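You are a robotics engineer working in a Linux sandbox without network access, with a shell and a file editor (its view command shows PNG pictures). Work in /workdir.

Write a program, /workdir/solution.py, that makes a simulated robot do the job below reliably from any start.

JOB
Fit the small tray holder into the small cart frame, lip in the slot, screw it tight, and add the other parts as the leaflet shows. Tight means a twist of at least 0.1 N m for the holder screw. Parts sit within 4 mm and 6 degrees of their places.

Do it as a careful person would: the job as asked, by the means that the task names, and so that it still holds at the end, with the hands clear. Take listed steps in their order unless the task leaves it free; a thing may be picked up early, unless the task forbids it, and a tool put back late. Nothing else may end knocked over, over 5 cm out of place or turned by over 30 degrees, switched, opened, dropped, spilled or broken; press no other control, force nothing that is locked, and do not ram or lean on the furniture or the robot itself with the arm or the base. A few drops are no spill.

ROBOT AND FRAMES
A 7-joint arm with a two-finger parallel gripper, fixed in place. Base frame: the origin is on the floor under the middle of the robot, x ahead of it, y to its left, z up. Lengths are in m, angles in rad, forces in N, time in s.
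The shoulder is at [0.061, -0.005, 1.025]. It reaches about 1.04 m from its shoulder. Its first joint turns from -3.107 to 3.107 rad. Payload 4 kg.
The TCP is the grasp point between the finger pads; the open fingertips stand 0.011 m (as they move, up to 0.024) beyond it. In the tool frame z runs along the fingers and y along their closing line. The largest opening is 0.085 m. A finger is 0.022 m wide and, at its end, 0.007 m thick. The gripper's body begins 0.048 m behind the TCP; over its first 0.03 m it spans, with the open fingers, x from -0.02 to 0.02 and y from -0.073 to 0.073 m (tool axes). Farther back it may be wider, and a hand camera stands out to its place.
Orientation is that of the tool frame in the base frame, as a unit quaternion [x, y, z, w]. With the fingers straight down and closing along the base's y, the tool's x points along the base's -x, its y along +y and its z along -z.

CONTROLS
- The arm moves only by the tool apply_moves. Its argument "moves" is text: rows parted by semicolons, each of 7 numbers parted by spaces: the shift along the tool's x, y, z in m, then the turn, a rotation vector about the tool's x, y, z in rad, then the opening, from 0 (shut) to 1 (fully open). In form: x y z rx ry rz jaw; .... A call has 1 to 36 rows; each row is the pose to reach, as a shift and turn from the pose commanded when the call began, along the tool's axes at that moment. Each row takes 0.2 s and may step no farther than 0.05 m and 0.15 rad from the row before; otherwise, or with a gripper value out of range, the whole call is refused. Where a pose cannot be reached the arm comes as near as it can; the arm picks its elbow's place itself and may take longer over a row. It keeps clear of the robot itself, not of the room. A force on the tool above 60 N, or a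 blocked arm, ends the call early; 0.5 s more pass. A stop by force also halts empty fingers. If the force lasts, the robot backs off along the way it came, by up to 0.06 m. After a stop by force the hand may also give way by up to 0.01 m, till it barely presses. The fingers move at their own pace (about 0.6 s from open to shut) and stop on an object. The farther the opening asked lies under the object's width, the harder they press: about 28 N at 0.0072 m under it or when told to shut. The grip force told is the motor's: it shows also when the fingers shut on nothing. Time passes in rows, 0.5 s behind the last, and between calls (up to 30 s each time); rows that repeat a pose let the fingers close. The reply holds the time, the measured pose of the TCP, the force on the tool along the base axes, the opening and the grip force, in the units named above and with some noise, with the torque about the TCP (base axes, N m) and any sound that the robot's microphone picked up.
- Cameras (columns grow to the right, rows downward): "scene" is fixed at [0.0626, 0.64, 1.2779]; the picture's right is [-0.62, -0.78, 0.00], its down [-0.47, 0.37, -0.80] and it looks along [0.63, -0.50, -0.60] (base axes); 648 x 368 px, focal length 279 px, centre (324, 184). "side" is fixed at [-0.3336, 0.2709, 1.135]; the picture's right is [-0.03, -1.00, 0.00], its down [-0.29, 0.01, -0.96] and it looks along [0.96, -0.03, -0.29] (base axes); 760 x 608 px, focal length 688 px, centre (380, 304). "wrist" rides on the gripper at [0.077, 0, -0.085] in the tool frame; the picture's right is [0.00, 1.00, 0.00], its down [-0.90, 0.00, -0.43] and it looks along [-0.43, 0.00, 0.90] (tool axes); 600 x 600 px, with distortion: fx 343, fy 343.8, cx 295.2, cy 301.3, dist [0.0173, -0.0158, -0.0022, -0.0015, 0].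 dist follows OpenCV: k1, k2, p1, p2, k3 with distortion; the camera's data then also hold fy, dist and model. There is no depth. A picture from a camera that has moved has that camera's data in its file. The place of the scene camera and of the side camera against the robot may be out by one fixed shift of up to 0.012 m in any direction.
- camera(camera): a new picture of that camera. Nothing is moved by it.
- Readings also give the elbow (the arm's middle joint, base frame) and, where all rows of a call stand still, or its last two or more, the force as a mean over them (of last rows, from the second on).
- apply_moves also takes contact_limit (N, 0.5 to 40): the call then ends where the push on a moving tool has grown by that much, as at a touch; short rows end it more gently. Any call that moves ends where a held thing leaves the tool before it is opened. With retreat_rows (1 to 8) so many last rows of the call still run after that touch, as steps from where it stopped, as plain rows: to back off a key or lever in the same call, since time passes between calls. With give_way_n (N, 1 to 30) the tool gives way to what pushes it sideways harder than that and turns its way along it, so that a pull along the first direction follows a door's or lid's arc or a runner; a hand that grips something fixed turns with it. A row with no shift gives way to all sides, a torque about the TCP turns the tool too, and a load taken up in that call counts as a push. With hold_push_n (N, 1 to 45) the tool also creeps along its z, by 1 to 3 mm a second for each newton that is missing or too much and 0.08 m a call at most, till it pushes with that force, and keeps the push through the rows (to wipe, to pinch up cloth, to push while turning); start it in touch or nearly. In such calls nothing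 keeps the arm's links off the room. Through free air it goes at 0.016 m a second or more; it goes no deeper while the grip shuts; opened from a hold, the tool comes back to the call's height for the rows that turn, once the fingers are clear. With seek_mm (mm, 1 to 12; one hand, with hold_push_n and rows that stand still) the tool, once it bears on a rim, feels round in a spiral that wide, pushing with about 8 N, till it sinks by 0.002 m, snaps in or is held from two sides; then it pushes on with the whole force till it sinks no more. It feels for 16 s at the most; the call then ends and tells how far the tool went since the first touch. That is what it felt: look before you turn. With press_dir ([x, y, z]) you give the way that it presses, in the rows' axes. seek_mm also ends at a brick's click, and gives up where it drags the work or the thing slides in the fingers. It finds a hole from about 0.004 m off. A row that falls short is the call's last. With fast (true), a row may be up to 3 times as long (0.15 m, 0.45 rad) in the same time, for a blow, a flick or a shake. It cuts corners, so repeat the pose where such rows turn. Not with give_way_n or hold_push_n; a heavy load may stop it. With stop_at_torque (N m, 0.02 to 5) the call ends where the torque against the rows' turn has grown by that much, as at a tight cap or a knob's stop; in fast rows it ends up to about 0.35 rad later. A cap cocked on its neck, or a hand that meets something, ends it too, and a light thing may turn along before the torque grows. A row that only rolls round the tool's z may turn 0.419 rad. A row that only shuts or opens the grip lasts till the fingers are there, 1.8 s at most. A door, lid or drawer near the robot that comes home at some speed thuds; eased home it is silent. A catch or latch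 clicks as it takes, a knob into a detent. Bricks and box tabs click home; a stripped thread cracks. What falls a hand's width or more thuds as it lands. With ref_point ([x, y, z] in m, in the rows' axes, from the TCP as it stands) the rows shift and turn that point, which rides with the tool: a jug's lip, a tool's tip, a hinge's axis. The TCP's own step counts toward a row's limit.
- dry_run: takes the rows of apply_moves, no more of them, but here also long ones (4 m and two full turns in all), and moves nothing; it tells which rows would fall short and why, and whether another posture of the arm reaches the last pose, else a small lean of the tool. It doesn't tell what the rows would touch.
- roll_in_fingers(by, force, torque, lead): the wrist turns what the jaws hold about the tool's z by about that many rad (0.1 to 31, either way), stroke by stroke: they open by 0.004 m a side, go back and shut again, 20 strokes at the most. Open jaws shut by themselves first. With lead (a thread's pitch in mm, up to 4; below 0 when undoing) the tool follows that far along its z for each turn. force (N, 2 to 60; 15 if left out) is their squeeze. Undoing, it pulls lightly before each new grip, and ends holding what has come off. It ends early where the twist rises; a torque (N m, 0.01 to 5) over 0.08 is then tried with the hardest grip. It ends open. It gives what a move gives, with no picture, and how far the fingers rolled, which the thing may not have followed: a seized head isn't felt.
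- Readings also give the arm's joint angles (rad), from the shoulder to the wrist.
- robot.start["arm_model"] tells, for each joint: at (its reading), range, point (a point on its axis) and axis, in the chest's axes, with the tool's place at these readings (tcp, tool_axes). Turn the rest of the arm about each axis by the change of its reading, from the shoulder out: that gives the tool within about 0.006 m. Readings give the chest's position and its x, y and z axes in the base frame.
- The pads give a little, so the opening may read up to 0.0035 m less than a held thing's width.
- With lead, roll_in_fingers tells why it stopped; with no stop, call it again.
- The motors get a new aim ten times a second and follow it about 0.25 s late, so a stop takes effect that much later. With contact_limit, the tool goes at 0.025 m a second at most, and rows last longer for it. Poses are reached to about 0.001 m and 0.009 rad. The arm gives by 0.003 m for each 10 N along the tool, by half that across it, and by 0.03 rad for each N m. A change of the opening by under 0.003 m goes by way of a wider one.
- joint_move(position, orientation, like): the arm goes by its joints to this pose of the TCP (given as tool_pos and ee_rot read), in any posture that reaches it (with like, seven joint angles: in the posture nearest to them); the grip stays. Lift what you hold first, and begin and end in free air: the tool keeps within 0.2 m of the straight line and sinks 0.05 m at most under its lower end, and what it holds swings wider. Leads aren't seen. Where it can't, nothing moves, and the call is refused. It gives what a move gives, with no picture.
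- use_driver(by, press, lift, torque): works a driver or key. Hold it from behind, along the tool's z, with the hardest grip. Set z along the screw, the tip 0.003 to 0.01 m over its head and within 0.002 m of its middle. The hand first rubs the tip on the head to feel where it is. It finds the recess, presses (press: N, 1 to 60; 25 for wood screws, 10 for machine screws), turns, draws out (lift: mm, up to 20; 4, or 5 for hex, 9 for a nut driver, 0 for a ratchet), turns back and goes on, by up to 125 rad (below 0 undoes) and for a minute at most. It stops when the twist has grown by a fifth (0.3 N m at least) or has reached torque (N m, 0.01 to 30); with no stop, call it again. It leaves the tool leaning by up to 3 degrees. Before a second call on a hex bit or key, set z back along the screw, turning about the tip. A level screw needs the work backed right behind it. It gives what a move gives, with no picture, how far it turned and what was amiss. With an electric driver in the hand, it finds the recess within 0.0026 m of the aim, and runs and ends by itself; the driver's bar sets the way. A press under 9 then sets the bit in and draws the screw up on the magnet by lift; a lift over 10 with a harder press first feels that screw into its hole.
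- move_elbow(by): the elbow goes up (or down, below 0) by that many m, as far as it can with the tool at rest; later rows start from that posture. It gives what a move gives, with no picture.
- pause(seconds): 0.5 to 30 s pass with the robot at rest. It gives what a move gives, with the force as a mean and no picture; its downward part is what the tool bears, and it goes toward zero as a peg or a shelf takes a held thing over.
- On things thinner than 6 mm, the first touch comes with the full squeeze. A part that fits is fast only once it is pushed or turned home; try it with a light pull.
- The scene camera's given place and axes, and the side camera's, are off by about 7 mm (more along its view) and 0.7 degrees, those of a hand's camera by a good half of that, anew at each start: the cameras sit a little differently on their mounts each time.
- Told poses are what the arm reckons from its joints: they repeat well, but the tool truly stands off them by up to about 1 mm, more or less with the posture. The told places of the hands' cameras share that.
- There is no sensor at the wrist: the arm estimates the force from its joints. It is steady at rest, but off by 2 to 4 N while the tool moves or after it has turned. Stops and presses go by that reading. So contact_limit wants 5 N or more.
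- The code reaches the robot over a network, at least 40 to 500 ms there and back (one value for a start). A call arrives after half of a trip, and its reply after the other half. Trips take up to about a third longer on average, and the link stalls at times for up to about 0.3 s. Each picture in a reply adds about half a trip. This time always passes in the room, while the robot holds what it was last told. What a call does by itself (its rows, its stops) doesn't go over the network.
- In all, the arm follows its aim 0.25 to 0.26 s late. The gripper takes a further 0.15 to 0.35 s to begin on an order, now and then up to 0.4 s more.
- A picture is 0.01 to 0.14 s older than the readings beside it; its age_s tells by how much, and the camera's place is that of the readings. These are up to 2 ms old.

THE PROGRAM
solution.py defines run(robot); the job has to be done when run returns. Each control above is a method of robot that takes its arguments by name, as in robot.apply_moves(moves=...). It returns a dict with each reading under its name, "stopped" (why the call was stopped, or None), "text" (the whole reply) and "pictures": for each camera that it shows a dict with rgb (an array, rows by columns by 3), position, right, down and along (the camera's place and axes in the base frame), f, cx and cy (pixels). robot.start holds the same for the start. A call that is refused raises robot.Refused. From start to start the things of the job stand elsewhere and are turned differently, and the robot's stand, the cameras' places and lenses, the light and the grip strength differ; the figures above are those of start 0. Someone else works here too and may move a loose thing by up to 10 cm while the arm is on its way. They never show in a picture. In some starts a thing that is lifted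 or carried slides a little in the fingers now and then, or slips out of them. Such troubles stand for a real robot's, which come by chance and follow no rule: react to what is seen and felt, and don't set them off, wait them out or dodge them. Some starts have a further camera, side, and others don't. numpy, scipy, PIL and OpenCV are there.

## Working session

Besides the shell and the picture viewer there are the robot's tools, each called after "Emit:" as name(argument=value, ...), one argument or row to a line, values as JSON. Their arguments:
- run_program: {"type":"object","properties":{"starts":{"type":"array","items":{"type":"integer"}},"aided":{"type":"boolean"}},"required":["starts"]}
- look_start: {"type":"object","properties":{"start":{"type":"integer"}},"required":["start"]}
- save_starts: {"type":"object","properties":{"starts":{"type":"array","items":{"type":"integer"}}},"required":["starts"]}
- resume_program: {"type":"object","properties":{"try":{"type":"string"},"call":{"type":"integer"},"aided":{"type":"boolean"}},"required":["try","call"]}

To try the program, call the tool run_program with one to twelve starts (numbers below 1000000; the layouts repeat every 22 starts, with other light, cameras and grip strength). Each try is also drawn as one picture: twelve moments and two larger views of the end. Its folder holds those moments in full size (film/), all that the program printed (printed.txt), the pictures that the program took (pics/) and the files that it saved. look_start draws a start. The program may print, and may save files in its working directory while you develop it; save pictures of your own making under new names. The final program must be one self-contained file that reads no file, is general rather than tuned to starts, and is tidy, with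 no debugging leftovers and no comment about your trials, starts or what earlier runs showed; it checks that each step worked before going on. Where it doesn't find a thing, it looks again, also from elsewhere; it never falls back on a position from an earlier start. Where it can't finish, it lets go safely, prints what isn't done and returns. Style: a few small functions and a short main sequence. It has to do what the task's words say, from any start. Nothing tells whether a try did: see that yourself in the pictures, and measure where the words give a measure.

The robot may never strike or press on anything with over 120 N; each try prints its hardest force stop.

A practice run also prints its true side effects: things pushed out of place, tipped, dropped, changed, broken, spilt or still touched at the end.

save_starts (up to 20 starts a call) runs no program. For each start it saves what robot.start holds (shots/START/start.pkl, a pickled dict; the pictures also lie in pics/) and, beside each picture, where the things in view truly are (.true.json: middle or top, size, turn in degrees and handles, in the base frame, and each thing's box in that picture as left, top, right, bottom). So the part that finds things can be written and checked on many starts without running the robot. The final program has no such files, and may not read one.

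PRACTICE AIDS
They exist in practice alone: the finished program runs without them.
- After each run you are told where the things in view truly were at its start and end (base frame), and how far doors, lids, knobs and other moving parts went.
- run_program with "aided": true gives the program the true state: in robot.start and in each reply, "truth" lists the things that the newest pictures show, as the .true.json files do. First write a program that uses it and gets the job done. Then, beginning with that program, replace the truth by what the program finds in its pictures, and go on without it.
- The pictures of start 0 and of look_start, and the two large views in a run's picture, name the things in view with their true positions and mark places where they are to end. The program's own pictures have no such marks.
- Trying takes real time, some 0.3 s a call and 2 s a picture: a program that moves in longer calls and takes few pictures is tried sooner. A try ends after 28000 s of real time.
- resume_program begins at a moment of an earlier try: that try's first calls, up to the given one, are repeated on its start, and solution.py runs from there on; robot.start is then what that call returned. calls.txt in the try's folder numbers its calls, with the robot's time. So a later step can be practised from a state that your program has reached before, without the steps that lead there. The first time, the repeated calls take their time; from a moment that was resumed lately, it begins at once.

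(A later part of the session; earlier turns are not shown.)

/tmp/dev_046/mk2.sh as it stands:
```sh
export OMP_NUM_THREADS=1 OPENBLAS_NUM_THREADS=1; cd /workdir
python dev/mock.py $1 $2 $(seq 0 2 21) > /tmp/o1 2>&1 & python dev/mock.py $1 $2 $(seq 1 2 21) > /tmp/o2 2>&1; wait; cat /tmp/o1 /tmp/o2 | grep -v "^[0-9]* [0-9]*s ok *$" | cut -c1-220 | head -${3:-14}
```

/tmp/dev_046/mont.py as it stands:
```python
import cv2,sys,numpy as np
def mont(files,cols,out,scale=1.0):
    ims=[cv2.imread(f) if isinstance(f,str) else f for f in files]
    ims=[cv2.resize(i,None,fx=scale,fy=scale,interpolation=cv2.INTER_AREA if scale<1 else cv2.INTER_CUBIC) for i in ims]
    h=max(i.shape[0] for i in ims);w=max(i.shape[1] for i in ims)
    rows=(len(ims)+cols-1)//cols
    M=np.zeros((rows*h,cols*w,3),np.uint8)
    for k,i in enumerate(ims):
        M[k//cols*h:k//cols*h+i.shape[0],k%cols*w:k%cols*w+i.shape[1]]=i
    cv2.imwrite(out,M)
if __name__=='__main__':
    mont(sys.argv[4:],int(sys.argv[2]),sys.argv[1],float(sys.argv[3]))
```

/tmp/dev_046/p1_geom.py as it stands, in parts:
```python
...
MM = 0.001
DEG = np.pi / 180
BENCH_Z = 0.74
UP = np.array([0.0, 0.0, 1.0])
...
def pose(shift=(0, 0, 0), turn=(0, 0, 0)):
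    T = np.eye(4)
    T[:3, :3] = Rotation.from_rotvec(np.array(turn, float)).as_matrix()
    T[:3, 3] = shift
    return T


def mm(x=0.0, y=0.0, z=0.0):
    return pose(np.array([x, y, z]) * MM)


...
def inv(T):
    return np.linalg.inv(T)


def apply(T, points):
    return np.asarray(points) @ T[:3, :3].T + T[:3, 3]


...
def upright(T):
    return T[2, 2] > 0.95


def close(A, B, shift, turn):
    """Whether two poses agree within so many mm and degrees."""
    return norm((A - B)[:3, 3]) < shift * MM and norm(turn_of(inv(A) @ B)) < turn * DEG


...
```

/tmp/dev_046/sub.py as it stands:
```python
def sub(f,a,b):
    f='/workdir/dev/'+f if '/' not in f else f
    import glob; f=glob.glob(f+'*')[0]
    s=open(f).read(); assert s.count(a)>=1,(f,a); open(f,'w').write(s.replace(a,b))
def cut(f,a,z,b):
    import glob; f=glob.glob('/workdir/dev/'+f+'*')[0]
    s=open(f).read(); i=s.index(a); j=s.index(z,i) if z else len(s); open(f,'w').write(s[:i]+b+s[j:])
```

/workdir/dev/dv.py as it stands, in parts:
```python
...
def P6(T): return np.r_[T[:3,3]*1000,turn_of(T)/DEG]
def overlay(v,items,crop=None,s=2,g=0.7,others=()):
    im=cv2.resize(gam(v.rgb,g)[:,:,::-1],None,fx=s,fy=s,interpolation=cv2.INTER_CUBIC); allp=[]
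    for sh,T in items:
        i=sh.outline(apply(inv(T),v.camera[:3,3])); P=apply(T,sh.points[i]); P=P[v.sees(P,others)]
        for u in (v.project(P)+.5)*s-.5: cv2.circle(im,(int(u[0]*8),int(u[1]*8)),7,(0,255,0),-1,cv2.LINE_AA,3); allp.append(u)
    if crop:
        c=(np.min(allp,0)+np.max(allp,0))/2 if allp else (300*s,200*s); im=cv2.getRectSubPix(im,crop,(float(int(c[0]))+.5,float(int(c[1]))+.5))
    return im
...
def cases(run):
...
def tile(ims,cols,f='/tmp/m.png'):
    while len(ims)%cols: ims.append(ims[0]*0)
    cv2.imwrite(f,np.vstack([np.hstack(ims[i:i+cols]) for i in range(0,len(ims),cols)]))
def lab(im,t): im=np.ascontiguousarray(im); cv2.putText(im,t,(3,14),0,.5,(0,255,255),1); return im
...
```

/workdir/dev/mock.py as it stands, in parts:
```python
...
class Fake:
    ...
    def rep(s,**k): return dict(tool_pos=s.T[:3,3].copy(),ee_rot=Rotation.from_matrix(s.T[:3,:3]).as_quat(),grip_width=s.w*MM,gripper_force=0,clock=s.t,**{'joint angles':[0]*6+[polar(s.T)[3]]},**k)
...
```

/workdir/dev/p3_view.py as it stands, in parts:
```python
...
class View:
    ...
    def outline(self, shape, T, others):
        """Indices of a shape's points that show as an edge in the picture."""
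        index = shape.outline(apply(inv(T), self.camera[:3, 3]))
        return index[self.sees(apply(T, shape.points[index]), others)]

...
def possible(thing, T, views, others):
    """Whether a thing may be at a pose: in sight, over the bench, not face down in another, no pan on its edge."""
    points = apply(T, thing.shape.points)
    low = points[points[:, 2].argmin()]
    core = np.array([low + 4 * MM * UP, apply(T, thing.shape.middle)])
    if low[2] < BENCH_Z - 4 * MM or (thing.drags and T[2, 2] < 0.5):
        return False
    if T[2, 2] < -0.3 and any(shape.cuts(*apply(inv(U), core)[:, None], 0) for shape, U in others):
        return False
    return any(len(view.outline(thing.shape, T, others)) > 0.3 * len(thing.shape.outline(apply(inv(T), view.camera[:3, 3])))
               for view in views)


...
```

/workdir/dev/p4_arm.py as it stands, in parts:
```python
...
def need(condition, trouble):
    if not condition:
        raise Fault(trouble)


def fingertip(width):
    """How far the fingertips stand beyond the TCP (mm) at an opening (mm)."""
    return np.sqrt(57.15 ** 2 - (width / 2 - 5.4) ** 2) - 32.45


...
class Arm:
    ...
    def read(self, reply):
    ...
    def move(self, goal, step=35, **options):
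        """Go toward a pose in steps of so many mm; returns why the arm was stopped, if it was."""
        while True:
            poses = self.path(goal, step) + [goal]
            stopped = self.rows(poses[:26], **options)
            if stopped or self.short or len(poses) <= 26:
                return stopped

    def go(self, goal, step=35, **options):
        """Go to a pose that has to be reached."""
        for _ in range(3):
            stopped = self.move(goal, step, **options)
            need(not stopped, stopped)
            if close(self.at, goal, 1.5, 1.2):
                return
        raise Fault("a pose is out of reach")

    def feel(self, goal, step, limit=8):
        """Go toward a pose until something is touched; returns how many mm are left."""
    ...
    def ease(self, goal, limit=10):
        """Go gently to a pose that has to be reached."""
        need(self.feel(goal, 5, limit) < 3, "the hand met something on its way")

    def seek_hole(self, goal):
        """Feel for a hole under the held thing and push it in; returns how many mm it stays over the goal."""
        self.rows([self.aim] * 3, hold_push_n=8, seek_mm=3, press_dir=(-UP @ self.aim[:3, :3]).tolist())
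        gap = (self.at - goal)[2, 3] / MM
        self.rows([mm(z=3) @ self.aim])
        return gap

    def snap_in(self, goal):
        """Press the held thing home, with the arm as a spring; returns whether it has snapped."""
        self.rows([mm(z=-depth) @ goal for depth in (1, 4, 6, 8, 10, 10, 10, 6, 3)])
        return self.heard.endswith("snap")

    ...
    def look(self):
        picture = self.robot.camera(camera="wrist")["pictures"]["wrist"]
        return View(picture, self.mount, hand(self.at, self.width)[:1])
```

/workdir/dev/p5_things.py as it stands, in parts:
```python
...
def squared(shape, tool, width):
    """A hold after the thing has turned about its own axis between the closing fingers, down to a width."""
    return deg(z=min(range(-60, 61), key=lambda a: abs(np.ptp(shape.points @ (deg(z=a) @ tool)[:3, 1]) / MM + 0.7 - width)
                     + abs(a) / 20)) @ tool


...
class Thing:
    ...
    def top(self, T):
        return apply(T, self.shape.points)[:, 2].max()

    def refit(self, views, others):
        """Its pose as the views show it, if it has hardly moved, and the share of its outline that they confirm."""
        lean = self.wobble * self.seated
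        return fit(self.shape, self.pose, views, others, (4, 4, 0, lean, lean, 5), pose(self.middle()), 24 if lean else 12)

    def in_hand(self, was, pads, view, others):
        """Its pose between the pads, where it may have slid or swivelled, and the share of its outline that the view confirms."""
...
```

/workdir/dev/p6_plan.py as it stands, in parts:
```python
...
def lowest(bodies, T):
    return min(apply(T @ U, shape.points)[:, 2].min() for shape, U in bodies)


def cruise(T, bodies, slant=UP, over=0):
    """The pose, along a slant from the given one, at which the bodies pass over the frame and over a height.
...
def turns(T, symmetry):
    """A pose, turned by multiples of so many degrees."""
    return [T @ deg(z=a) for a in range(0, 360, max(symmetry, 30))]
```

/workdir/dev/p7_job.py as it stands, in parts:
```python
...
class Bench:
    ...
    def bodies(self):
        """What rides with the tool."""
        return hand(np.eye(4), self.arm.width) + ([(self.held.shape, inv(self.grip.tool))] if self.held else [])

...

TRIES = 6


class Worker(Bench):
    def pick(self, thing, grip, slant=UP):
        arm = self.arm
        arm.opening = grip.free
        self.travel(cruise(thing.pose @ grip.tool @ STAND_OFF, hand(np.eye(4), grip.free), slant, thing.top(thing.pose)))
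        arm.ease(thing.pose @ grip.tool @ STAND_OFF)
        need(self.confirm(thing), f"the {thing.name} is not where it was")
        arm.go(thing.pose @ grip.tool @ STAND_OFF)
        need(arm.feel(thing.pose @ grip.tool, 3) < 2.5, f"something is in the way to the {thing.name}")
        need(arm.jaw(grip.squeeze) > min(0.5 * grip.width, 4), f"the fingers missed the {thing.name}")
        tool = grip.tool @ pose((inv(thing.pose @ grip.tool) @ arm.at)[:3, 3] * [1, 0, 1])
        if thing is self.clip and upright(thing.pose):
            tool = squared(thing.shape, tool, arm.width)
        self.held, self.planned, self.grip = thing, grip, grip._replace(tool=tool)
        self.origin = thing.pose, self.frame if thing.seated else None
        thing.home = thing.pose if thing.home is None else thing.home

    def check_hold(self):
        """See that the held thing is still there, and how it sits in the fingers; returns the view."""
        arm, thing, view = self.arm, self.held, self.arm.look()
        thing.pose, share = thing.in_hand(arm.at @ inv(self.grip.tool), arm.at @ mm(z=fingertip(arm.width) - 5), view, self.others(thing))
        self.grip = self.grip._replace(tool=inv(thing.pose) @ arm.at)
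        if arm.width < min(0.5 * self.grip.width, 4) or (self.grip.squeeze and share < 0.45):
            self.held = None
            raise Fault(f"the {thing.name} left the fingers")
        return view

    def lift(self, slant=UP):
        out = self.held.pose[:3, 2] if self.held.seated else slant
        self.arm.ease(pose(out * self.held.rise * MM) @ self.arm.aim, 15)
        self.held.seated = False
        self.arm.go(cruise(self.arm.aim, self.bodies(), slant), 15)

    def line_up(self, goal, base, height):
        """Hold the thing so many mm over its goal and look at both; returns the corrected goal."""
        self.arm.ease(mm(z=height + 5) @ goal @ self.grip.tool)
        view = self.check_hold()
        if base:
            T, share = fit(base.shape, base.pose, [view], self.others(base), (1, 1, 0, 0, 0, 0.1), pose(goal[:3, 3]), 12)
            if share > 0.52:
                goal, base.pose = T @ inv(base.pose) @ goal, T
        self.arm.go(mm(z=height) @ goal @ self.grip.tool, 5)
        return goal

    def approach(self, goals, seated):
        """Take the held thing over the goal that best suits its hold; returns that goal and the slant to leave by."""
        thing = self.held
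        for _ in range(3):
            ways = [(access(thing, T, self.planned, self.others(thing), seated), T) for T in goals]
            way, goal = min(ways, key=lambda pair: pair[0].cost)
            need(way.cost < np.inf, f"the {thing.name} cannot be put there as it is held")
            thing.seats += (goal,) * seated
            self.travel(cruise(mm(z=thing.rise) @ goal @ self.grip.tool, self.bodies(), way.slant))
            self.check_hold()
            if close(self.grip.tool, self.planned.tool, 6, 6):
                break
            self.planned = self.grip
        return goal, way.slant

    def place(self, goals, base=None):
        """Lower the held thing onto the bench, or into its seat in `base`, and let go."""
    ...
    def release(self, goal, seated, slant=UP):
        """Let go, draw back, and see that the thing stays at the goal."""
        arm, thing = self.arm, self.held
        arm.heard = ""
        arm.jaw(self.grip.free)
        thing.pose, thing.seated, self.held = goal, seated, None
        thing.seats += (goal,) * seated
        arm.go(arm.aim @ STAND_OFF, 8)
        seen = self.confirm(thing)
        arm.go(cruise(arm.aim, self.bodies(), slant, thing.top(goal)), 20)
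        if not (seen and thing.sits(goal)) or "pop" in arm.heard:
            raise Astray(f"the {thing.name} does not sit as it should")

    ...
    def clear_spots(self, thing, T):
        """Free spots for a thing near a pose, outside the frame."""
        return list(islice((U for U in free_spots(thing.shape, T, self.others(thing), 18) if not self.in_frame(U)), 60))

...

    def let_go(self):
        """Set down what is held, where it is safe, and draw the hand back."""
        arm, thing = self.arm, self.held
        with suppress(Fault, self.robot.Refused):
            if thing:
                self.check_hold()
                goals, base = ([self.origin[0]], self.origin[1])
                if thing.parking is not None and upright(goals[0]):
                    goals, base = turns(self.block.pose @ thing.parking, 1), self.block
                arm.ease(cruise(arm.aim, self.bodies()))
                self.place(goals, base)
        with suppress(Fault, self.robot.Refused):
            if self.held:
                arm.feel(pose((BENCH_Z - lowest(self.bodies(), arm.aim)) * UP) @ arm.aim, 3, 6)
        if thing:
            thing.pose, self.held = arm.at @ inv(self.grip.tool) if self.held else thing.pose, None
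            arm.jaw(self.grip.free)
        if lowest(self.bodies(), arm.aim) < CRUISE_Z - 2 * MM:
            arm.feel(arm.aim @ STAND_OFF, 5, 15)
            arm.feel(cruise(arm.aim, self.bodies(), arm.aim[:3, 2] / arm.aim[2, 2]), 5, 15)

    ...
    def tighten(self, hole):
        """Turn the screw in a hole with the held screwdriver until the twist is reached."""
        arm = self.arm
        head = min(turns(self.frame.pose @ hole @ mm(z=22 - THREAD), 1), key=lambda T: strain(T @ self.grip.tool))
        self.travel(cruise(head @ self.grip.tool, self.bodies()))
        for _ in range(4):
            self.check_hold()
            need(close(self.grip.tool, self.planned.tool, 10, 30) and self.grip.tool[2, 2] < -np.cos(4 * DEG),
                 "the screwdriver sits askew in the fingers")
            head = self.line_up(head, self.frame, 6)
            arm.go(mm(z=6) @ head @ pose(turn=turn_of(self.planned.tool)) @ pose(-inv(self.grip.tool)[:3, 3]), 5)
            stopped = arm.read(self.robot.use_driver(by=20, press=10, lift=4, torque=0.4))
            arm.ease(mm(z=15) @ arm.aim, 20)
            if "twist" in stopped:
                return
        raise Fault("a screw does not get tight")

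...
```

```bash
cd /workdir; cat dev/d.sh; sh dev/d.sh 049_start48 'clip' 60 220 | tail -50
```

```text
# d.sh RUN from-pattern [n] : compact log from a pattern on
sed -n "/$2/,\$p" /workdir/runs/$1/log.txt | grep -vE "move_elbow|^   base|^   w |SEEK|match [a-z ]* None|'heard': 'thud'" | sed -E "s/(first|second) screw/scr/g; s/  */ /g; s/\[ /[/g; s/ \]/]/g; s/(-?[0-9]+)\.[0-9]?([] ])/\1\2/g; s/'//g; s/roll.lean //; s/moved \[[^]]*\] //; s/stopped in row [0-9]+: //; s/the force on the tool changed.*/force/" | cut -c1-${4:-130} | head -${3:-20}
 @53 apply_moves [-256 99 62] [-0.3, -1.8, 0] 0.0184 {stopped: force
 @54 apply_moves [-256 99 62] [-0.3, 0.6, 1] 0.0184 {stopped: force
 @55 apply_moves [-252 99 62] [0.8, 1.0, 5] 0.018 {the tool went since the first touch: [-0.0006, -0.0041, -0.0005]}
 @59 hold hose clip w18 [0.36, 0.43, 0.44, 0.41] [-0 0 0 -0 -0 -0] TRUE d[0 5 0] t1
 @61 apply_moves [-257 99 62] [1.4, 0.3, -0] 0.018 {stopped: force
 @62 apply_moves [-257 99 62] [-0.8, -0.1, 0] 0.018 {stopped: force
 @63 apply_moves [-253 100 62] [0.2, 2.5, 6] 0.018 {the tool went since the first touch: [0.0003, -0.004, -0.0001]}
 @68 hold hose clip w18 [0.42, 0.38, 0.40, 0.33] [0 -0 -0 -0 0 0] TRUE d[-0 5 0] t1
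 @70 apply_moves [-256 99 62] [0.7, 0.0, 0] 0.018 {stopped: force
 @71 apply_moves [-256 99 62] [-1.4, -0.3, 1] 0.018 {stopped: force
 @72 apply_moves [-252 100 62] [-0.6, -0.3, 7] 0.018 {the tool went since the first touch: [0.0004, -0.0041, 0]}
 @73 FAULT the hose clip does not go down into its place 
 @74 hold hose clip w18 [0.36, 0.34, 0.33, 0.32] [-0 0 -0 0 -0 0] TRUE d[0 5 1] t2
 @78 hold hose clip w18 [0.28, 0.51, 0.25, 0.38] [-0 0 0 -0 -0 0] TRUE d[0 5 0] t2
 @78 over [-256 99 4] y150 t0 [-1 -0 0]
 @80 hold hose clip w18 [0.33, 0.35, 0.41, 0.39] [-0 0 0 0 -0 -0] TRUE d[0 5 0] t2
 @82 apply_moves [-255 99 62] [-1.2, -0.5, 0] 0.018 {stopped: force
 @83 apply_moves [-256 99 62] [0.5, -0.1, 0] 0.018 {stopped: force
 @84 apply_moves [-252 100 62] [-0.1, 2.2, 7] 0.018 {the tool went since the first touch: [0.0009, -0.004, 0]}
 @88 hold hose clip w18 [0.45, 0.38, 0.38, 0.36] [0 -0 -0 -0 -0 -0] TRUE d[0 5 0] t2
 @90 apply_moves [-256 99 62] [-0.6, -1.1, 0] 0.018 {stopped: force
 @91 apply_moves [-256 99 62] [0.9, 0.3, 0] 0.018 {stopped: force
 @92 apply_moves [-255 102 62] [-0.4, 3.3, 7] 0.018 {the tool went since the first touch: [0.0031, -0.0008, 0]}
 @96 hold hose clip w18 [0.41, 0.35, 0.41, 0.40] [-0 -0 -0 -0 0 -0] TRUE d[-0 5 1] t2
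 @98 apply_moves [-256 99 62] [-0.7, 0.5, -1] 0.018 {stopped: force
 @99 apply_moves [-256 99 62] [0.7, -0.5, 0] 0.018 {stopped: force
 @100 apply_moves [-257 98 61] [-0.5, -5.9, 11] 0.018 {the tool went since the first touch: [-0.001, 0.0009, -0.0008]}
 @101 FAULT the hose clip does not go down into its place 
 @102 apply_moves [-258 98 61] [-1.4, 0.2, 1] 0.018 {stopped: force
 @103 apply_moves [-258 98 61] [-0.9, 0.2, 1] 0.018 {stopped: force
 match hose clip [-258 108 12] y-178 t1 0.91/0.68 alt [-258 107 54] y2 t0 0.75/0.68 TRUE d[0 -0 1] t0
 match hose clip [-258 108 12] y-178 t1 0.91/0.68 alt [-258 107 54] y2 t0 0.75/0.68 TRUE d[0 -0 1] t0
 @112 pick hose clip [-258 108 12] y-178 t1 [-2 0 1] w 17.4
 @115 confirm hose clip 0.92 [-258 106 12] y-178 t1 TRUE d[0 1 1] t0
 @122 hold hose clip w18 [0.88, 0.79, 0.84, 0.82] [-0 1 0 3 0 0] TRUE d[-0 2 2] t1
 @122 over [-256 99 4] y180 t0 [-5 0 3]
 @124 hold hose clip w18 [0.92, 0.79, 0.90, 0.88] [0 -0 0 -0 0 0] TRUE d[-0 1 2] t2
 @126 apply_moves [-256 98 59] [1.0, 1.6, 0] 0.018 {stopped: force
 @127 apply_moves [-256 98 59] [-0.9, 0.4, 1] 0.018 {stopped: force
 @128 apply_moves [-257 95 51] [0.8, -0.9, 1] 0.018 {stopped: it sank and bears again, or is held from t, the tool went since the first touch: [-0.0038, 0.0008, -0.0082]}
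 release at [-257 97 6] y179 t1.1
 @132 confirm hose clip 0.93 [-256 99 4] y-180 t0 TRUE d[0 0 -0] t0
== fit the holder @134 t=352 cpu=40
 @134 pick tray holder [-276 -52 0] y1 t0 [-96 0 0] w 26
 @137 confirm tray holder 0.86 [-277 -53 -0] y1 t0 TRUE d[1 1 0] t0
 @145 hold tray holder w26 [0.86, 0.86, 0.48, 0.57] [0 0 -0 0 -0 -0] TRUE d[0 0 -0] t1
 @145 over [0 0 47] y-0 t0 [-73 -1 -0]
 @147 hold tray holder w26 [0.87, 0.87, 0.41, 0.43] [-0 -0 -0 -0 0 -0] TRUE d[1 0 -0] t0
 release at [-0 0 51] y-0 t0.3
 @154 confirm tray holder 0.86 [-0 0 47] y-0 t0 TRUE d[1 1 0] t0
```

```bash
cd /workdir; sh dev/d.sh 049_start48 'clear the frame' 9 200; cat > /tmp/t.py <<'E'
exec(open('/workdir/dev/dv.py').read())
ims=[]
for r in ('049_start48','049_start47'):
  k=0
  for c in cases(r):
    if c.kind=='hold' and 'clip' in c.name and k<3:
        k+=1
        v=c.view(); t=[t for t in c.truth if 'clip' in t['name']][0]
        T,s=c.thing.in_hand(c.T,c.at@mm(z=fingertip(c.width)-5),v,c.others)
        print(r,c.n,c.width,P6(inv(c.at)@c.T),P6(inv(c.at)@T),s,{k:v for k,v in t.items() if k in('yaw','turn','tilt')},np.arctan2(c.T[1,0],c.T[0,0])/DEG, (t['centre']-apply(c.T,c.shape.middle))*1000@c.at[:3,:3])
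        ims.append(lab(overlay(v,[(c.shape,T)],(400,400),3),'%s %d'%(r,c.n)))
tile(ims,3)
E
python /tmp/t.py
```

```text
== clear the frame @39 t=66 cpu=27
 @39 pick hose clip [15 -52 -0] y148 t0 [26 -0 -0] w 31
 @42 confirm hose clip 0.76 [15 -52 -0] y147 t0 TRUE d[0 0 -0] t0
 @49 hold hose clip w18 [0.53, 0.49, 0.51, 0.32] [0 0 0 0 0 0] TRUE d[1 5 0] t2
 @49 over [-257 100 4] y150 t0 [-1 -0 0]
 @51 hold hose clip w18 [0.52, 0.48, 0.47, 0.36] [0 0 0 0 0 0] TRUE d[0 5 0] t2
 @53 apply_moves [-256 99 62] [-0.3, -1.8, 0] 0.0184 {stopped: force
 @54 apply_moves [-256 99 62] [-0.3, 0.6, 1] 0.0184 {stopped: force
 @55 apply_moves [-252 99 62] [0.8, 1.0, 5] 0.018 {the tool went since the first touch: [-0.0006, -0.0041, -0.0005]}
049_start48 49 18.4 [   0.82    0.     48.7  -158.93   84.5     0.  ] [ 15.69  -4.15  43.9  133.51 -87.58 -43.63] 0.6987951807228916 {'yaw': -89.0, 'tilt': 2} 60.12769289138586 [ 4.97  1.36 -0.22]
049_start48 51 18.4 [   0.82   -0.     48.7  -158.93   84.5     0.  ] [   0.82   -0.     48.7  -158.93   84.5     0.  ] 0.5128205128205128 {'yaw': -89.0, 'tilt': 2} 60.12769289138588 [ 5.28  1.28 -0.12]
049_start48 59 18.0 [   0.82   -0.     48.7  -158.93   84.5     0.  ] [   0.82   -0.     48.7  -158.93   84.5     0.  ] 0.3815789473684211 {'yaw': -88.0, 'tilt': 1} 60.35694312033266 [ 5.37  0.67 -0.27]
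049_start47 73 32.800000000000004 [   4.36   -0.     48.38 -164.77  -61.61   14.42] [   1.49    0.4    50.19 -167.78  -59.63   10.79] 0.904 {'yaw': 106.0, 'tilt': 1} -74.83234436070974 [-0.27 -0.68 -0.5 ]
049_start47 75 32.800000000000004 [   1.62    0.4    49.73 -168.02  -59.65    9.9 ] [   1.58    0.21   51.   -167.68  -58.62   12.74] 0.944 {'yaw': 104.0, 'tilt': 4} -74.79059782153107 [ 1.87 -0.54 -1.46]
049_start47 100 18.1 [   0.54   -0.     47.8  -127.28 -127.28   -0.  ] [  0.06   0.02  46.79 127.2  125.38   1.93] 0.9173553719008265 {'yaw': 76.0, 'tilt': 1} -104.81770561792301 [ 2.1   0.1  -3.47]
```

View /tmp/m.png

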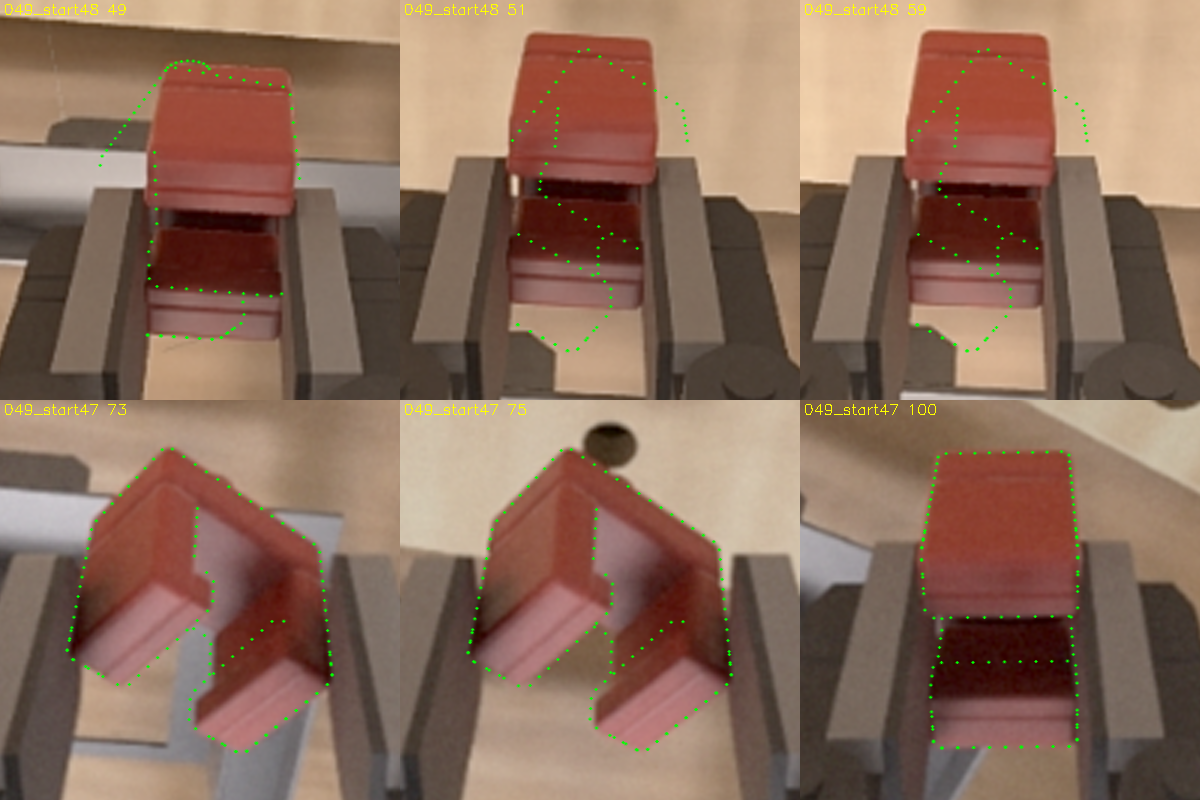

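```bash
cd /workdir; grep -n -B3 "out of reach" runs/049_start48/log.txt | cut -c1-620; sed -n '270,277p' runs/049_start48/calls.txt | cut -c1-200
```

```text
82-  @155 pick first screw [-131.3  165.1    0. ] y1 t0.0 roll/lean [-70.   0.  30.] w 10.6
83-   @158 confirm first screw 0.89 moved [-0.5  0.5  0.   0.   0.   0.1] [-131.8  165.6    0. ] y1 t0.0 TRUE d[ 0.2 -0.2  0. ] t0
84-   w 10.3 f 23.6
85:    @165 move_elbow [ -50.4 -108.   160.1] [-1.6, 2.3, -1.9] 0.0103 {'out of reach, approached as far as the arm can': 'row 1'}
--
131-   match screwdriver [-399.9  -13.2    4.7] y-118 t86.7 0.96/0.46 alt [-493.5 -195.7    4.7] y59 t86.7 0.24/0.46 TRUE d[0.4 0.7 4.4] t0
132-  @250 SEEK screwdriver [-399.9  -13.2    4.7] y-118 t86.7
133-  @250 pick screwdriver [-399.9  -13.2    4.7] y-118 t86.7 roll/lean [-62.  -0.  32.] w 33
134:    @253 move_elbow [-486.1 -172.9  145.3] [-0.7, 0.0, -0.8] 0.0504 {'out of reach, approached as far as the arm can': 'row 1'}
--
140-   base 0.91 [ 0.3 -0. ]
141-   release at [106.3  -0.2  -0.1] y-30 t0.3
142-   @272 confirm screwdriver 0.93 moved [-5.4 -0.4  0.2 -0.1  3.3  6.2] [101.1   2.3   0.2] y-24 t3.3 TRUE d[-1.9  0.9 -0.1] t85
143:  @275 FAULT a pose is out of reach ([-0.08, 1.35, -0.71, 0.02, 1.67, 2.05, 1.45], 'clock: 954.2\ntool_pos: [0.6523, -0.2714, 1.0034]\nee_rot: [0.772, 0.443, -0.392, 0.233]\nft_force: [-0.5, 0.4, -1.2]\nwrist_torque: [-0.11, 0.07, 0.06]\ngrip_width: 0.0504\ngripper_force: 0.0\njoint angles: [-0.079, 1.354, -0.709, 0.024, 1.674, 2.051, 1.452]\nelbow: [0.4681, -0.0389, 1.119]\njoints allow a ')
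144:    @284 move_elbow [149.   -6.  254.5] [-2.0, 1.7, -4.2] 0.0852 {'out of reach, approached as far as the arm can': 'row 1'}
--
165-== put the screwdriver back @319 t=1108 cpu=88
166-  @319 pick screwdriver [106.8  -0.5  -0. ] y-31 t1.2 roll/lean [ 87.   0. -54.] w 33
167-   @325 confirm screwdriver 0.98 moved [-5.1 -1.2  0.  -0.5  2.  -2.9] [101.9   1.1   0.1] y-34 t3.3 TRUE d[-1.9  2.5 -0.1] t85
168:  @328 FAULT a pose is out of reach ([-0.1, 1.43, -0.17, 0.03, 1.05, 2.02, 1.36], 'clock: 1127.2\ntool_pos: [0.6522, -0.2738, 0.927]\nee_rot: [0.789, 0.432, -0.386, 0.205]\nft_force: [-0.9, -0.4, -1.6]\nwrist_torque: [-0.08, -0.1, -0.17]\ngrip_width: 0.0499\ngripper_force: 0.1\njoint angles: [-0.099, 1.433, -0.171, 0.031, 1.049, 2.016, 1.356]\nelbow: [0.4738, -0.047, 1.0842]\nout of reach,')
--
237-  File "solution.py", line 1422, in _stop
238-    if len(FAULTS)>=MAXF: raise RuntimeError('dev stop')
239-RuntimeError: dev stop
240:END calls 459 cpu 137 ['@73 the hose clip does not go down into its place', '@101 the hose clip does not go down into its place', '@275 a pose is out of reach', '@328 a pose is out of reach', '@430 the foil insert is not where it was', '@459 the foil insert does not sit as it should', 'CRASH']
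270 946.4 s apply_moves
271 948.3 s apply_moves
272 948.4 s camera
273 952.2 s apply_moves
274 953.1 s apply_moves
275 954.2 s apply_moves
276 957.1 s apply_moves
277 962.9 s apply_moves
```

```bash
cd /workdir; sh dev/d.sh 049_start55 'put the screwdriver back' 32 170
```

```text
== put the screwdriver back @262 t=996 cpu=42
 @262 pick screwdriver [106 1 -0] y-59 t1 [46 -2 -27] w 33
 @265 confirm screwdriver 0.85 [106 -0 -0] y-63 t1 TRUE d[-2 4 -0] t87
 @275 hold screwdriver w31 [0.41, 0.38, 0.19, 0.88] [33 0 4 0 -10 0] TRUE d[-0 0 7] t15
 @275 FAULT the screwdriver cannot be put there as it is held 
 @276 hold screwdriver w31 [0.93, 0.88, 0.73, 0.71] [-2 0 2 -0 -0 0] TRUE d[0 2 5] t15
 @281 hold screwdriver w31 [0.85, 0.84, 0.65, 0.70] [-2 -0 -1 -0 1 -1] TRUE d[-1 4 1] t87
 @281 over [106 -0 -0] y-63 t1 [42 -1 -17]
 @283 hold screwdriver w31 [0.88, 0.87, 0.51, 0.68] [-1 0 -1 -0 0 0] TRUE d[-2 4 1] t88
 @285 apply_moves [97 9 248] [-1.5, -0.3, 1] 0.0316 {stopped: force
 @286 apply_moves [97 9 248] [-0.6, 0.5, -0] 0.0316 {stopped: force
 @288 hold screwdriver w31 [0.89, 0.84, 0.54, 0.71] [-0 -0 -0 -0 0 -0] TRUE d[-1 4 2] t89
 @290 apply_moves [96 10 248] [-0.6, -1.1, -0] 0.0316 {stopped: force
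 @291 apply_moves [96 10 248] [-0.1, -0.5, 1] 0.0316 {stopped: force
 @293 hold screwdriver w31 [0.84, 0.84, 0.50, 0.75] [0 0 0 0 0 -0] TRUE d[-2 4 2] t89
 @295 apply_moves [97 10 248] [-0.9, 0.5, 0] 0.0316 {stopped: force
 @296 apply_moves [96 10 248] [0.4, 0.1, 0] 0.0316 {stopped: force
 @296 FAULT the screwdriver does not go down into its place 
 @297 apply_moves [96 10 248] [-0.2, -0.7, 1] 0.0316 {stopped: force
 @298 apply_moves [97 10 248] [-0.5, 0.1, -0] 0.0316 {stopped: force
 match screwdriver [199 131 4] y165 t86 0.66/0.44 alt [0 179 4] y-19 t86 0.36/0.44 TRUE d[-0 -4 10] t175
 match screwdriver [199 131 4] y165 t86 0.66/0.44 alt [138 44 85] y-44 t8 0.58/0.30 TRUE d[-0 -4 10] t175
 @307 FAULT the screwdriver cannot be put back 
 match screwdriver [199 125 4] y164 t86 0.73/0.42 alt [-1 175 4] y-19 t86 0.29/0.42 TRUE d[-0 -1 10] t175
 match screwdriver [199 125 4] y164 t86 0.73/0.42 alt [196 121 39] y162 t81 0.97/0.30 TRUE d[-0 -1 10] t175
 @314 FAULT the screwdriver cannot be put back 

 File "solution.py", line 1354, in <lambda>
 ("put the screwdriver back", lambda: w.attempt(w.put_back, w.driver)),
 File "solution.py", line 1293, in attempt
 self.seek(thing)
 b=before(s,*a,**k) if before else None
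```

```bash
cd /workdir; cat dev/sub.py; cat > /tmp/e.py <<'E'
exec(open('/workdir/dev/sub.py').read())
sub('p7_job','''        if thing is self.clip and upright(thing.pose):
            tool = squared(thing.shape, tool, arm.width)
''','')
sub('p7_job','''        arm, thing, view = self.arm, self.held, self.arm.look()
        thing.pose, share = thing.in_hand(arm.at @ inv(self.grip.tool), arm.at''','''        arm, thing, tool, view = self.arm, self.held, self.grip.tool, self.arm.look()
        if thing is self.clip and abs(tool[2, 1]) < 0.2 and arm.width > 15:
            tool = squared(thing.shape, tool, arm.width)
        thing.pose, share = thing.in_hand(arm.at @ inv(tool), arm.at''')
sub('p7_job','''            way, goal = min(ways, key=lambda pair: pair[0].cost)
''','''            way, goal = min(ways, key=lambda pair: pair[0].cost + 10 * thing.top(pair[1]) / MM)
''')
sub('p7_job','''                break
            self.planned = self.grip
''','''                break
            if not seated:
                slipped = goal @ self.planned.tool @ inv(self.grip.tool)
                goals = [*goals, pose(max(0, BENCH_Z - lowest([(thing.shape, slipped)], np.eye(4))) * UP) @ slipped]
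            self.planned = self.grip
''')
sub('p7_job','''        for _ in range(3):
            goal = self.line_up(goal, base, thing.rise - 5)
            arm.heard = ""
            gap = arm.feel(goal @ self.grip.tool, 2)
            if gap > thing.drop + 1.5 and thing.parking is not None:
                gap = arm.seek_hole(goal @ self.grip.tool)
            if gap < thing.drop + 1.5 and ((thing, base) != (self.clip, self.frame) or arm.snap_in(goal @ self.grip.tool)):
''','''        for nudge in (0, 0, 4, -4):
            goal = self.line_up(goal, base, thing.rise - 5, nudge)
            arm.heard, tool = "", mm(z=5 - thing.rise) @ arm.aim
            gap = arm.feel(tool, 2)
            if gap > thing.drop + 1.5 and thing.parking is not None:
                gap = arm.seek_hole(tool)
            if gap < thing.drop + 1.5 and ((thing, base) != (self.clip, self.frame) or arm.snap_in(tool)):
''')
E
sed -n 1,40p dev/mock.py | cut -c1-260
```

```text
def sub(f,a,b):
    f='/workdir/dev/'+f if '/' not in f else f
    import glob; f=glob.glob(f+'*')[0]
    s=open(f).read(); assert s.count(a)>=1,(f,a); open(f,'w').write(s.replace(a,b))
def cut(f,a,z,b):
    import glob; f=glob.glob('/workdir/dev/'+f+'*')[0]
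    s=open(f).read(); i=s.index(a); j=s.index(z,i) if z else len(s); open(f,'w').write(s[:i]+b+s[j:])
# kinematic mock: python dev/mock.py [v] [seed=N] layouts...   (runs the built solution.py with perfect perception)
import sys,os,io,contextlib; sys.path.insert(0,'/workdir/dev'); os.makedirs('/tmp/mock',exist_ok=True); os.chdir('/workdir')
_a=open('/workdir/dev/offplan.py').read().split("if __name__")[0]; exec(_a); _P6=P6
exec(compile(open('/workdir/solution.py').read(),'solution.py','exec')); os.chdir('/tmp/mock')
class Fake:
    class Refused(Exception): pass
    def __init__(s): s.T=pose((.48,-.1,1.08))@facing(0); s.w=85; s.obj=None; s.t=0; s.bad=[]; s.start=s.rep()
    def rep(s,**k): return dict(tool_pos=s.T[:3,3].copy(),ee_rot=Rotation.from_matrix(s.T[:3,:3]).as_quat(),grip_width=s.w*MM,gripper_force=0,clock=s.t,**{'joint angles':[0]*6+[polar(s.T)[3]]},**k)
    def apply_moves(s,moves,**k):
        R=np.array([r.split() for r in moves.split(';')],float); assert len(R)<=36; P=[s.T]+[s.T@pose(r[:3],r[3:6]) for r in R]
        for A,B in zip(P,P[1:]): assert close(A,B,50,.15/DEG),'row too long'
        if not reachable(P[-1]) and P[-1][2,3]<1.06: s.bad.append('reach@%d'%LAST.get('n',0))
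        if W.frame.pose is not None and collides(hand(np.eye(4),s.w),[mm(z=4)@T for T in P],W.others(W.held or s.th),-.5) and len(R)!=9 and s.w not in(56,75) and abs(s.w-56)>.1: s.bad.append('hit@%d'%LAST.get('n',0))
        s.T=P[-1]; s.w=R[-1,6]*85; s.t+=.2*len(R)+.7
        if s.w<1 or abs(s.w-75.3)<.01: s.w=s.obj
        return s.rep(**({'heard':'snap'} if len(R)==9 and W.held is W.clip else {}))
    def camera(s,camera):
        C=s.T@CAM; return s.rep(pictures={'wrist':dict(rgb=np.zeros((600,600,3),np.uint8),right=C[:3,0],down=C[:3,1],along=C[:3,2],position=C[:3,3],f=343,cx=300,cy=300)})
    def roll_in_fingers(s,**k): return s.rep(stopped='twist')
    use_driver=roll_in_fingers
    def pause(s,**k): return s.rep()
def fit(shape,T,*a,**k): LAST.setdefault('shares',[]).append((T,.9)); return T,.9
_pick=Worker.pick
def pick(s,th,g,*a): R.obj=18 if g.width==31 else g.width; R.th=th; return _pick(s,th,g,*a)
Worker.pick=pick
def seek(s,th):
    if th.pose[2,2]>.8 and not th.seated: th.pose=pose((*th.pose[:2,3],BENCH_Z))@deg(z=np.arctan2(th.pose[1,0],th.pose[0,0])/DEG)
    elif -.55<th.pose[2,2]<-.45: th.pose=pose((*th.middle()[:2],BENCH_Z))@deg(z=np.arctan2(th.pose[1,2],th.pose[0,2])/DEG)@[*th.rests,*th.falls][1]
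Bench.seek=seek
def shake(C,rng,fall):
    for t in rng.permutation(C[3:])[:3]:
        for _ in range(99):
            a=rng.uniform(0,6.3); T=pose(rng.uniform(.04,.1)*np.array([np.cos(a),np.sin(a),0]))@t.pose
            if fall: T=pose((*apply(T,t.shape.middle)[:2],BENCH_Z))@deg(z=rng.uniform(0,360))@[*t.rests,*t.falls][rng.integers(len(t.rests)+len(t.falls))]
            if not collides([(t.shape,np.eye(4))],[T,mm(z=1)@T],oth(C,t),5): t.pose=T; break
A=dict(x.split('=') for x in sys.argv[1:] if '=' in x)
for s in [int(x) for x in sys.argv[1:] if x.isdigit()]:
    os.chdir('/workdir'); F,C=scene(s); os.chdir('/tmp/mock'); R=Fake(); R.th=None; FAULTS.clear(); t0=time.time()
    if C[7].pose is None: C[7].pose=F@mm(-450,30)@deg(z=-70)@C[7].rests[0]
    for k,t in enumerate(C):
```

```bash
cd /workdir; cat > /tmp/e.py <<'E'
exec(open('/workdir/dev/sub.py').read())
sub('p7_job','''        if thing is self.clip and upright(thing.pose):
            tool = squared(thing.shape, tool, arm.width)
''','')
sub('p7_job','''        arm, thing, view = self.arm, self.held, self.arm.look()
        thing.pose, share = thing.in_hand(arm.at @ inv(self.grip.tool), arm.at''','''        arm, thing, tool, view = self.arm, self.held, self.grip.tool, self.arm.look()
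        if thing is self.clip and 15 < arm.width < self.grip.width - 2:
            tool = squared(thing.shape, tool, arm.width)
        thing.pose, share = thing.in_hand(arm.at @ inv(tool), arm.at''')
sub('p7_job','''            way, goal = min(ways, key=lambda pair: pair[0].cost)
''','''            way, goal = min(ways, key=lambda pair: pair[0].cost + 10 * thing.top(pair[1]) / MM)
''')
sub('p7_job','''                break
            self.planned = self.grip
''','''                break
            if not seated:
                slipped = goal @ self.planned.tool @ inv(self.grip.tool)
                goals = [*goals, pose(max(0, BENCH_Z - thing.bottom(slipped)) * UP) @ slipped]
            self.planned = self.grip
''')
sub('p5_things','''    def refit(''','''    def bottom(self, T):
        return apply(T, self.shape.points)[:, 2].min()

    def refit(''')
sub('p7_job','''        self.arm.go(mm(z=height) @ goal @ self.grip.tool, 5)
        return goal
''','''        return goal
''')
sub('p7_job','''self.arm.ease(mm(z=height + 5) @ goal''','''self.arm.ease(mm(z=height) @ goal''')
sub('p7_job','''self.line_up(head, self.frame, 6)''','''self.line_up(head, self.frame, 11)''')
sub('p7_job','''        for _ in range(3):
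            goal = self.line_up(goal, base, thing.rise - 5)
            arm.heard = ""
            gap = arm.feel(goal @ self.grip.tool, 2)
            if gap > thing.drop + 1.5 and thing.parking is not None:
                gap = arm.seek_hole(goal @ self.grip.tool)
            if gap < thing.drop + 1.5 and ((thing, base) != (self.clip, self.frame) or arm.snap_in(goal @ self.grip.tool)):
''','''        for along_pads in (0, 0, 4, -4):
            goal = self.line_up(goal, base, thing.rise)
            tool, arm.heard = mm(*np.cross(arm.aim[:3, 1], UP) * along_pads) @ goal @ self.grip.tool, ""
            arm.go(mm(z=thing.rise - 5) @ tool, 5)
            gap = arm.feel(tool, 2)
            if gap > thing.drop + 1.5 and thing.parking is not None:
                gap = arm.seek_hole(tool)
            if gap < thing.drop + 1.5 and ((thing, base) != (self.clip, self.frame) or arm.snap_in(tool)):
''')
sub('p4_arm','''    def go(self, goal, step=35, **options):
        """Go to a pose that has to be reached."""
        for _ in range(3):
            stopped = self.move(goal, step, **options)
            need(not stopped, stopped)
            if close(self.at, goal, 1.5, 1.2):''','''    def go(self, goal, step=35, within=(1.5, 1.2)):
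        """Go to a pose that has to be reached within so many mm and degrees."""
        for _ in range(3):
            stopped = self.move(goal, step)
            need(not stopped, stopped)
            if close(self.at, goal, *within):''')
sub('p7_job','''self.arm.go(cruise(self.arm.aim, self.bodies(), slant), 15)''','''self.arm.go(cruise(self.arm.aim, self.bodies(), slant), 15, ROUGHLY)''')
sub('p7_job','''slant, thing.top(goal)), 20)''','''slant, thing.top(goal)), 20, ROUGHLY)''')
sub('p7_job','''TRIES = 6
''','''TRIES = 8
ROUGHLY = 10, 5  # mm and degrees
''')
cut('p7_job','    def let_go(self):','        with suppress(Fault, self.robot.Refused):\n            if self.held:','''    def havens(self, thing):
        """Goals and bases where a held thing is safe: where it came from or in the block, else on the open bench."""
        T, base = self.origin
        yield (turns(self.block.pose @ thing.parking, 1), self.block) if thing.parking is not None and upright(T) else ([T], base)
        yield self.clear_spots(thing, thing.home)[:10], None

    def let_go(self):
        """Set down what is held, where it is safe, and draw the hand back."""
        arm, thing = self.arm, self.held
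        for goals, base in self.havens(thing) if thing else []:
            with suppress(Fault, self.robot.Refused):
                self.check_hold()
                arm.ease(cruise(arm.aim, self.bodies()))
                self.place(goals, base)
            if not self.held:
                break
''')
sub('p3_view','''    return any(len(view.outline(thing.shape, T, others)) > 0.3 * len(''','''    part = 0.6 if thing.drags and not upright(T) else 0.3
    return any(len(view.outline(thing.shape, T, others)) > part * len(''')
sub('mock.py',"s.rep(stopped='twist')","s.rep(stopped='twist',**{'fingers rolled':14})")
E
python /tmp/e.py && python dev/build.py maxf=1 && (time sh dev/mk2.sh) 2>&1 | tail -20 | cut -c1-200; cat dev/ev.sh; cat dev/build.py
```

```text
16 51s ['Stopped: the hand cannot get at the second screw. Not done: '] ['@18 the hand cannot get at the second screw']  [-49.2 122.3   0. ] y-0 t0.0 
5 16s ok  ['hit@63', 'hit@64'] 
7 24s ok  ['reach@152', 'reach@158'] 

real	3m20.400s
user	5m49.950s
sys	0m4.381s
export OMP_NUM_THREADS=1 OPENBLAS_NUM_THREADS=1; cd /workdir; python dev/ev.py "$1" "$2" 0 > /tmp/o1 2>&1 & python dev/ev.py "$1" "$2" 1 > /tmp/o2 2>&1; wait; cat /tmp/o1 /tmp/o2 | head -40
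import sys,glob
a=dict(x.split('=') for x in sys.argv[1:])
s=''.join(open(f).read() for f in sorted(glob.glob('/workdir/dev/p[0-9]_*.py')))
if not a.get('final'):
    s+='\nMAXF=%s'%a.get('maxf',4)+'\nSTATE=%r\nSKIP=%r\n'%(open(a['state'],'rb').read() if 'state' in a else None,a['skip'].split(',') if 'skip' in a else [])+open('/workdir/dev/dbg.py').read()
    if 'drop' in a: s+='\nDROP=%r;FAST=%s\n'%(a['drop'].split(','),a.get('fast',1))+open('/workdir/dev/drop.py').read()
    if 'extra' in a: s+=open(a['extra']).read()
open('/workdir/solution.py','w').write(s); compile(s,'s','exec')
```

```bash
cd /workdir; python dev/build.py maxf=9 && python dev/mock.py 13 | head -3 | cut -c1-200; (sh dev/ev.sh '04[5-9]*' '' > /tmp/ev.out 2>&1 &)
```

```text
13 11s ok   
```

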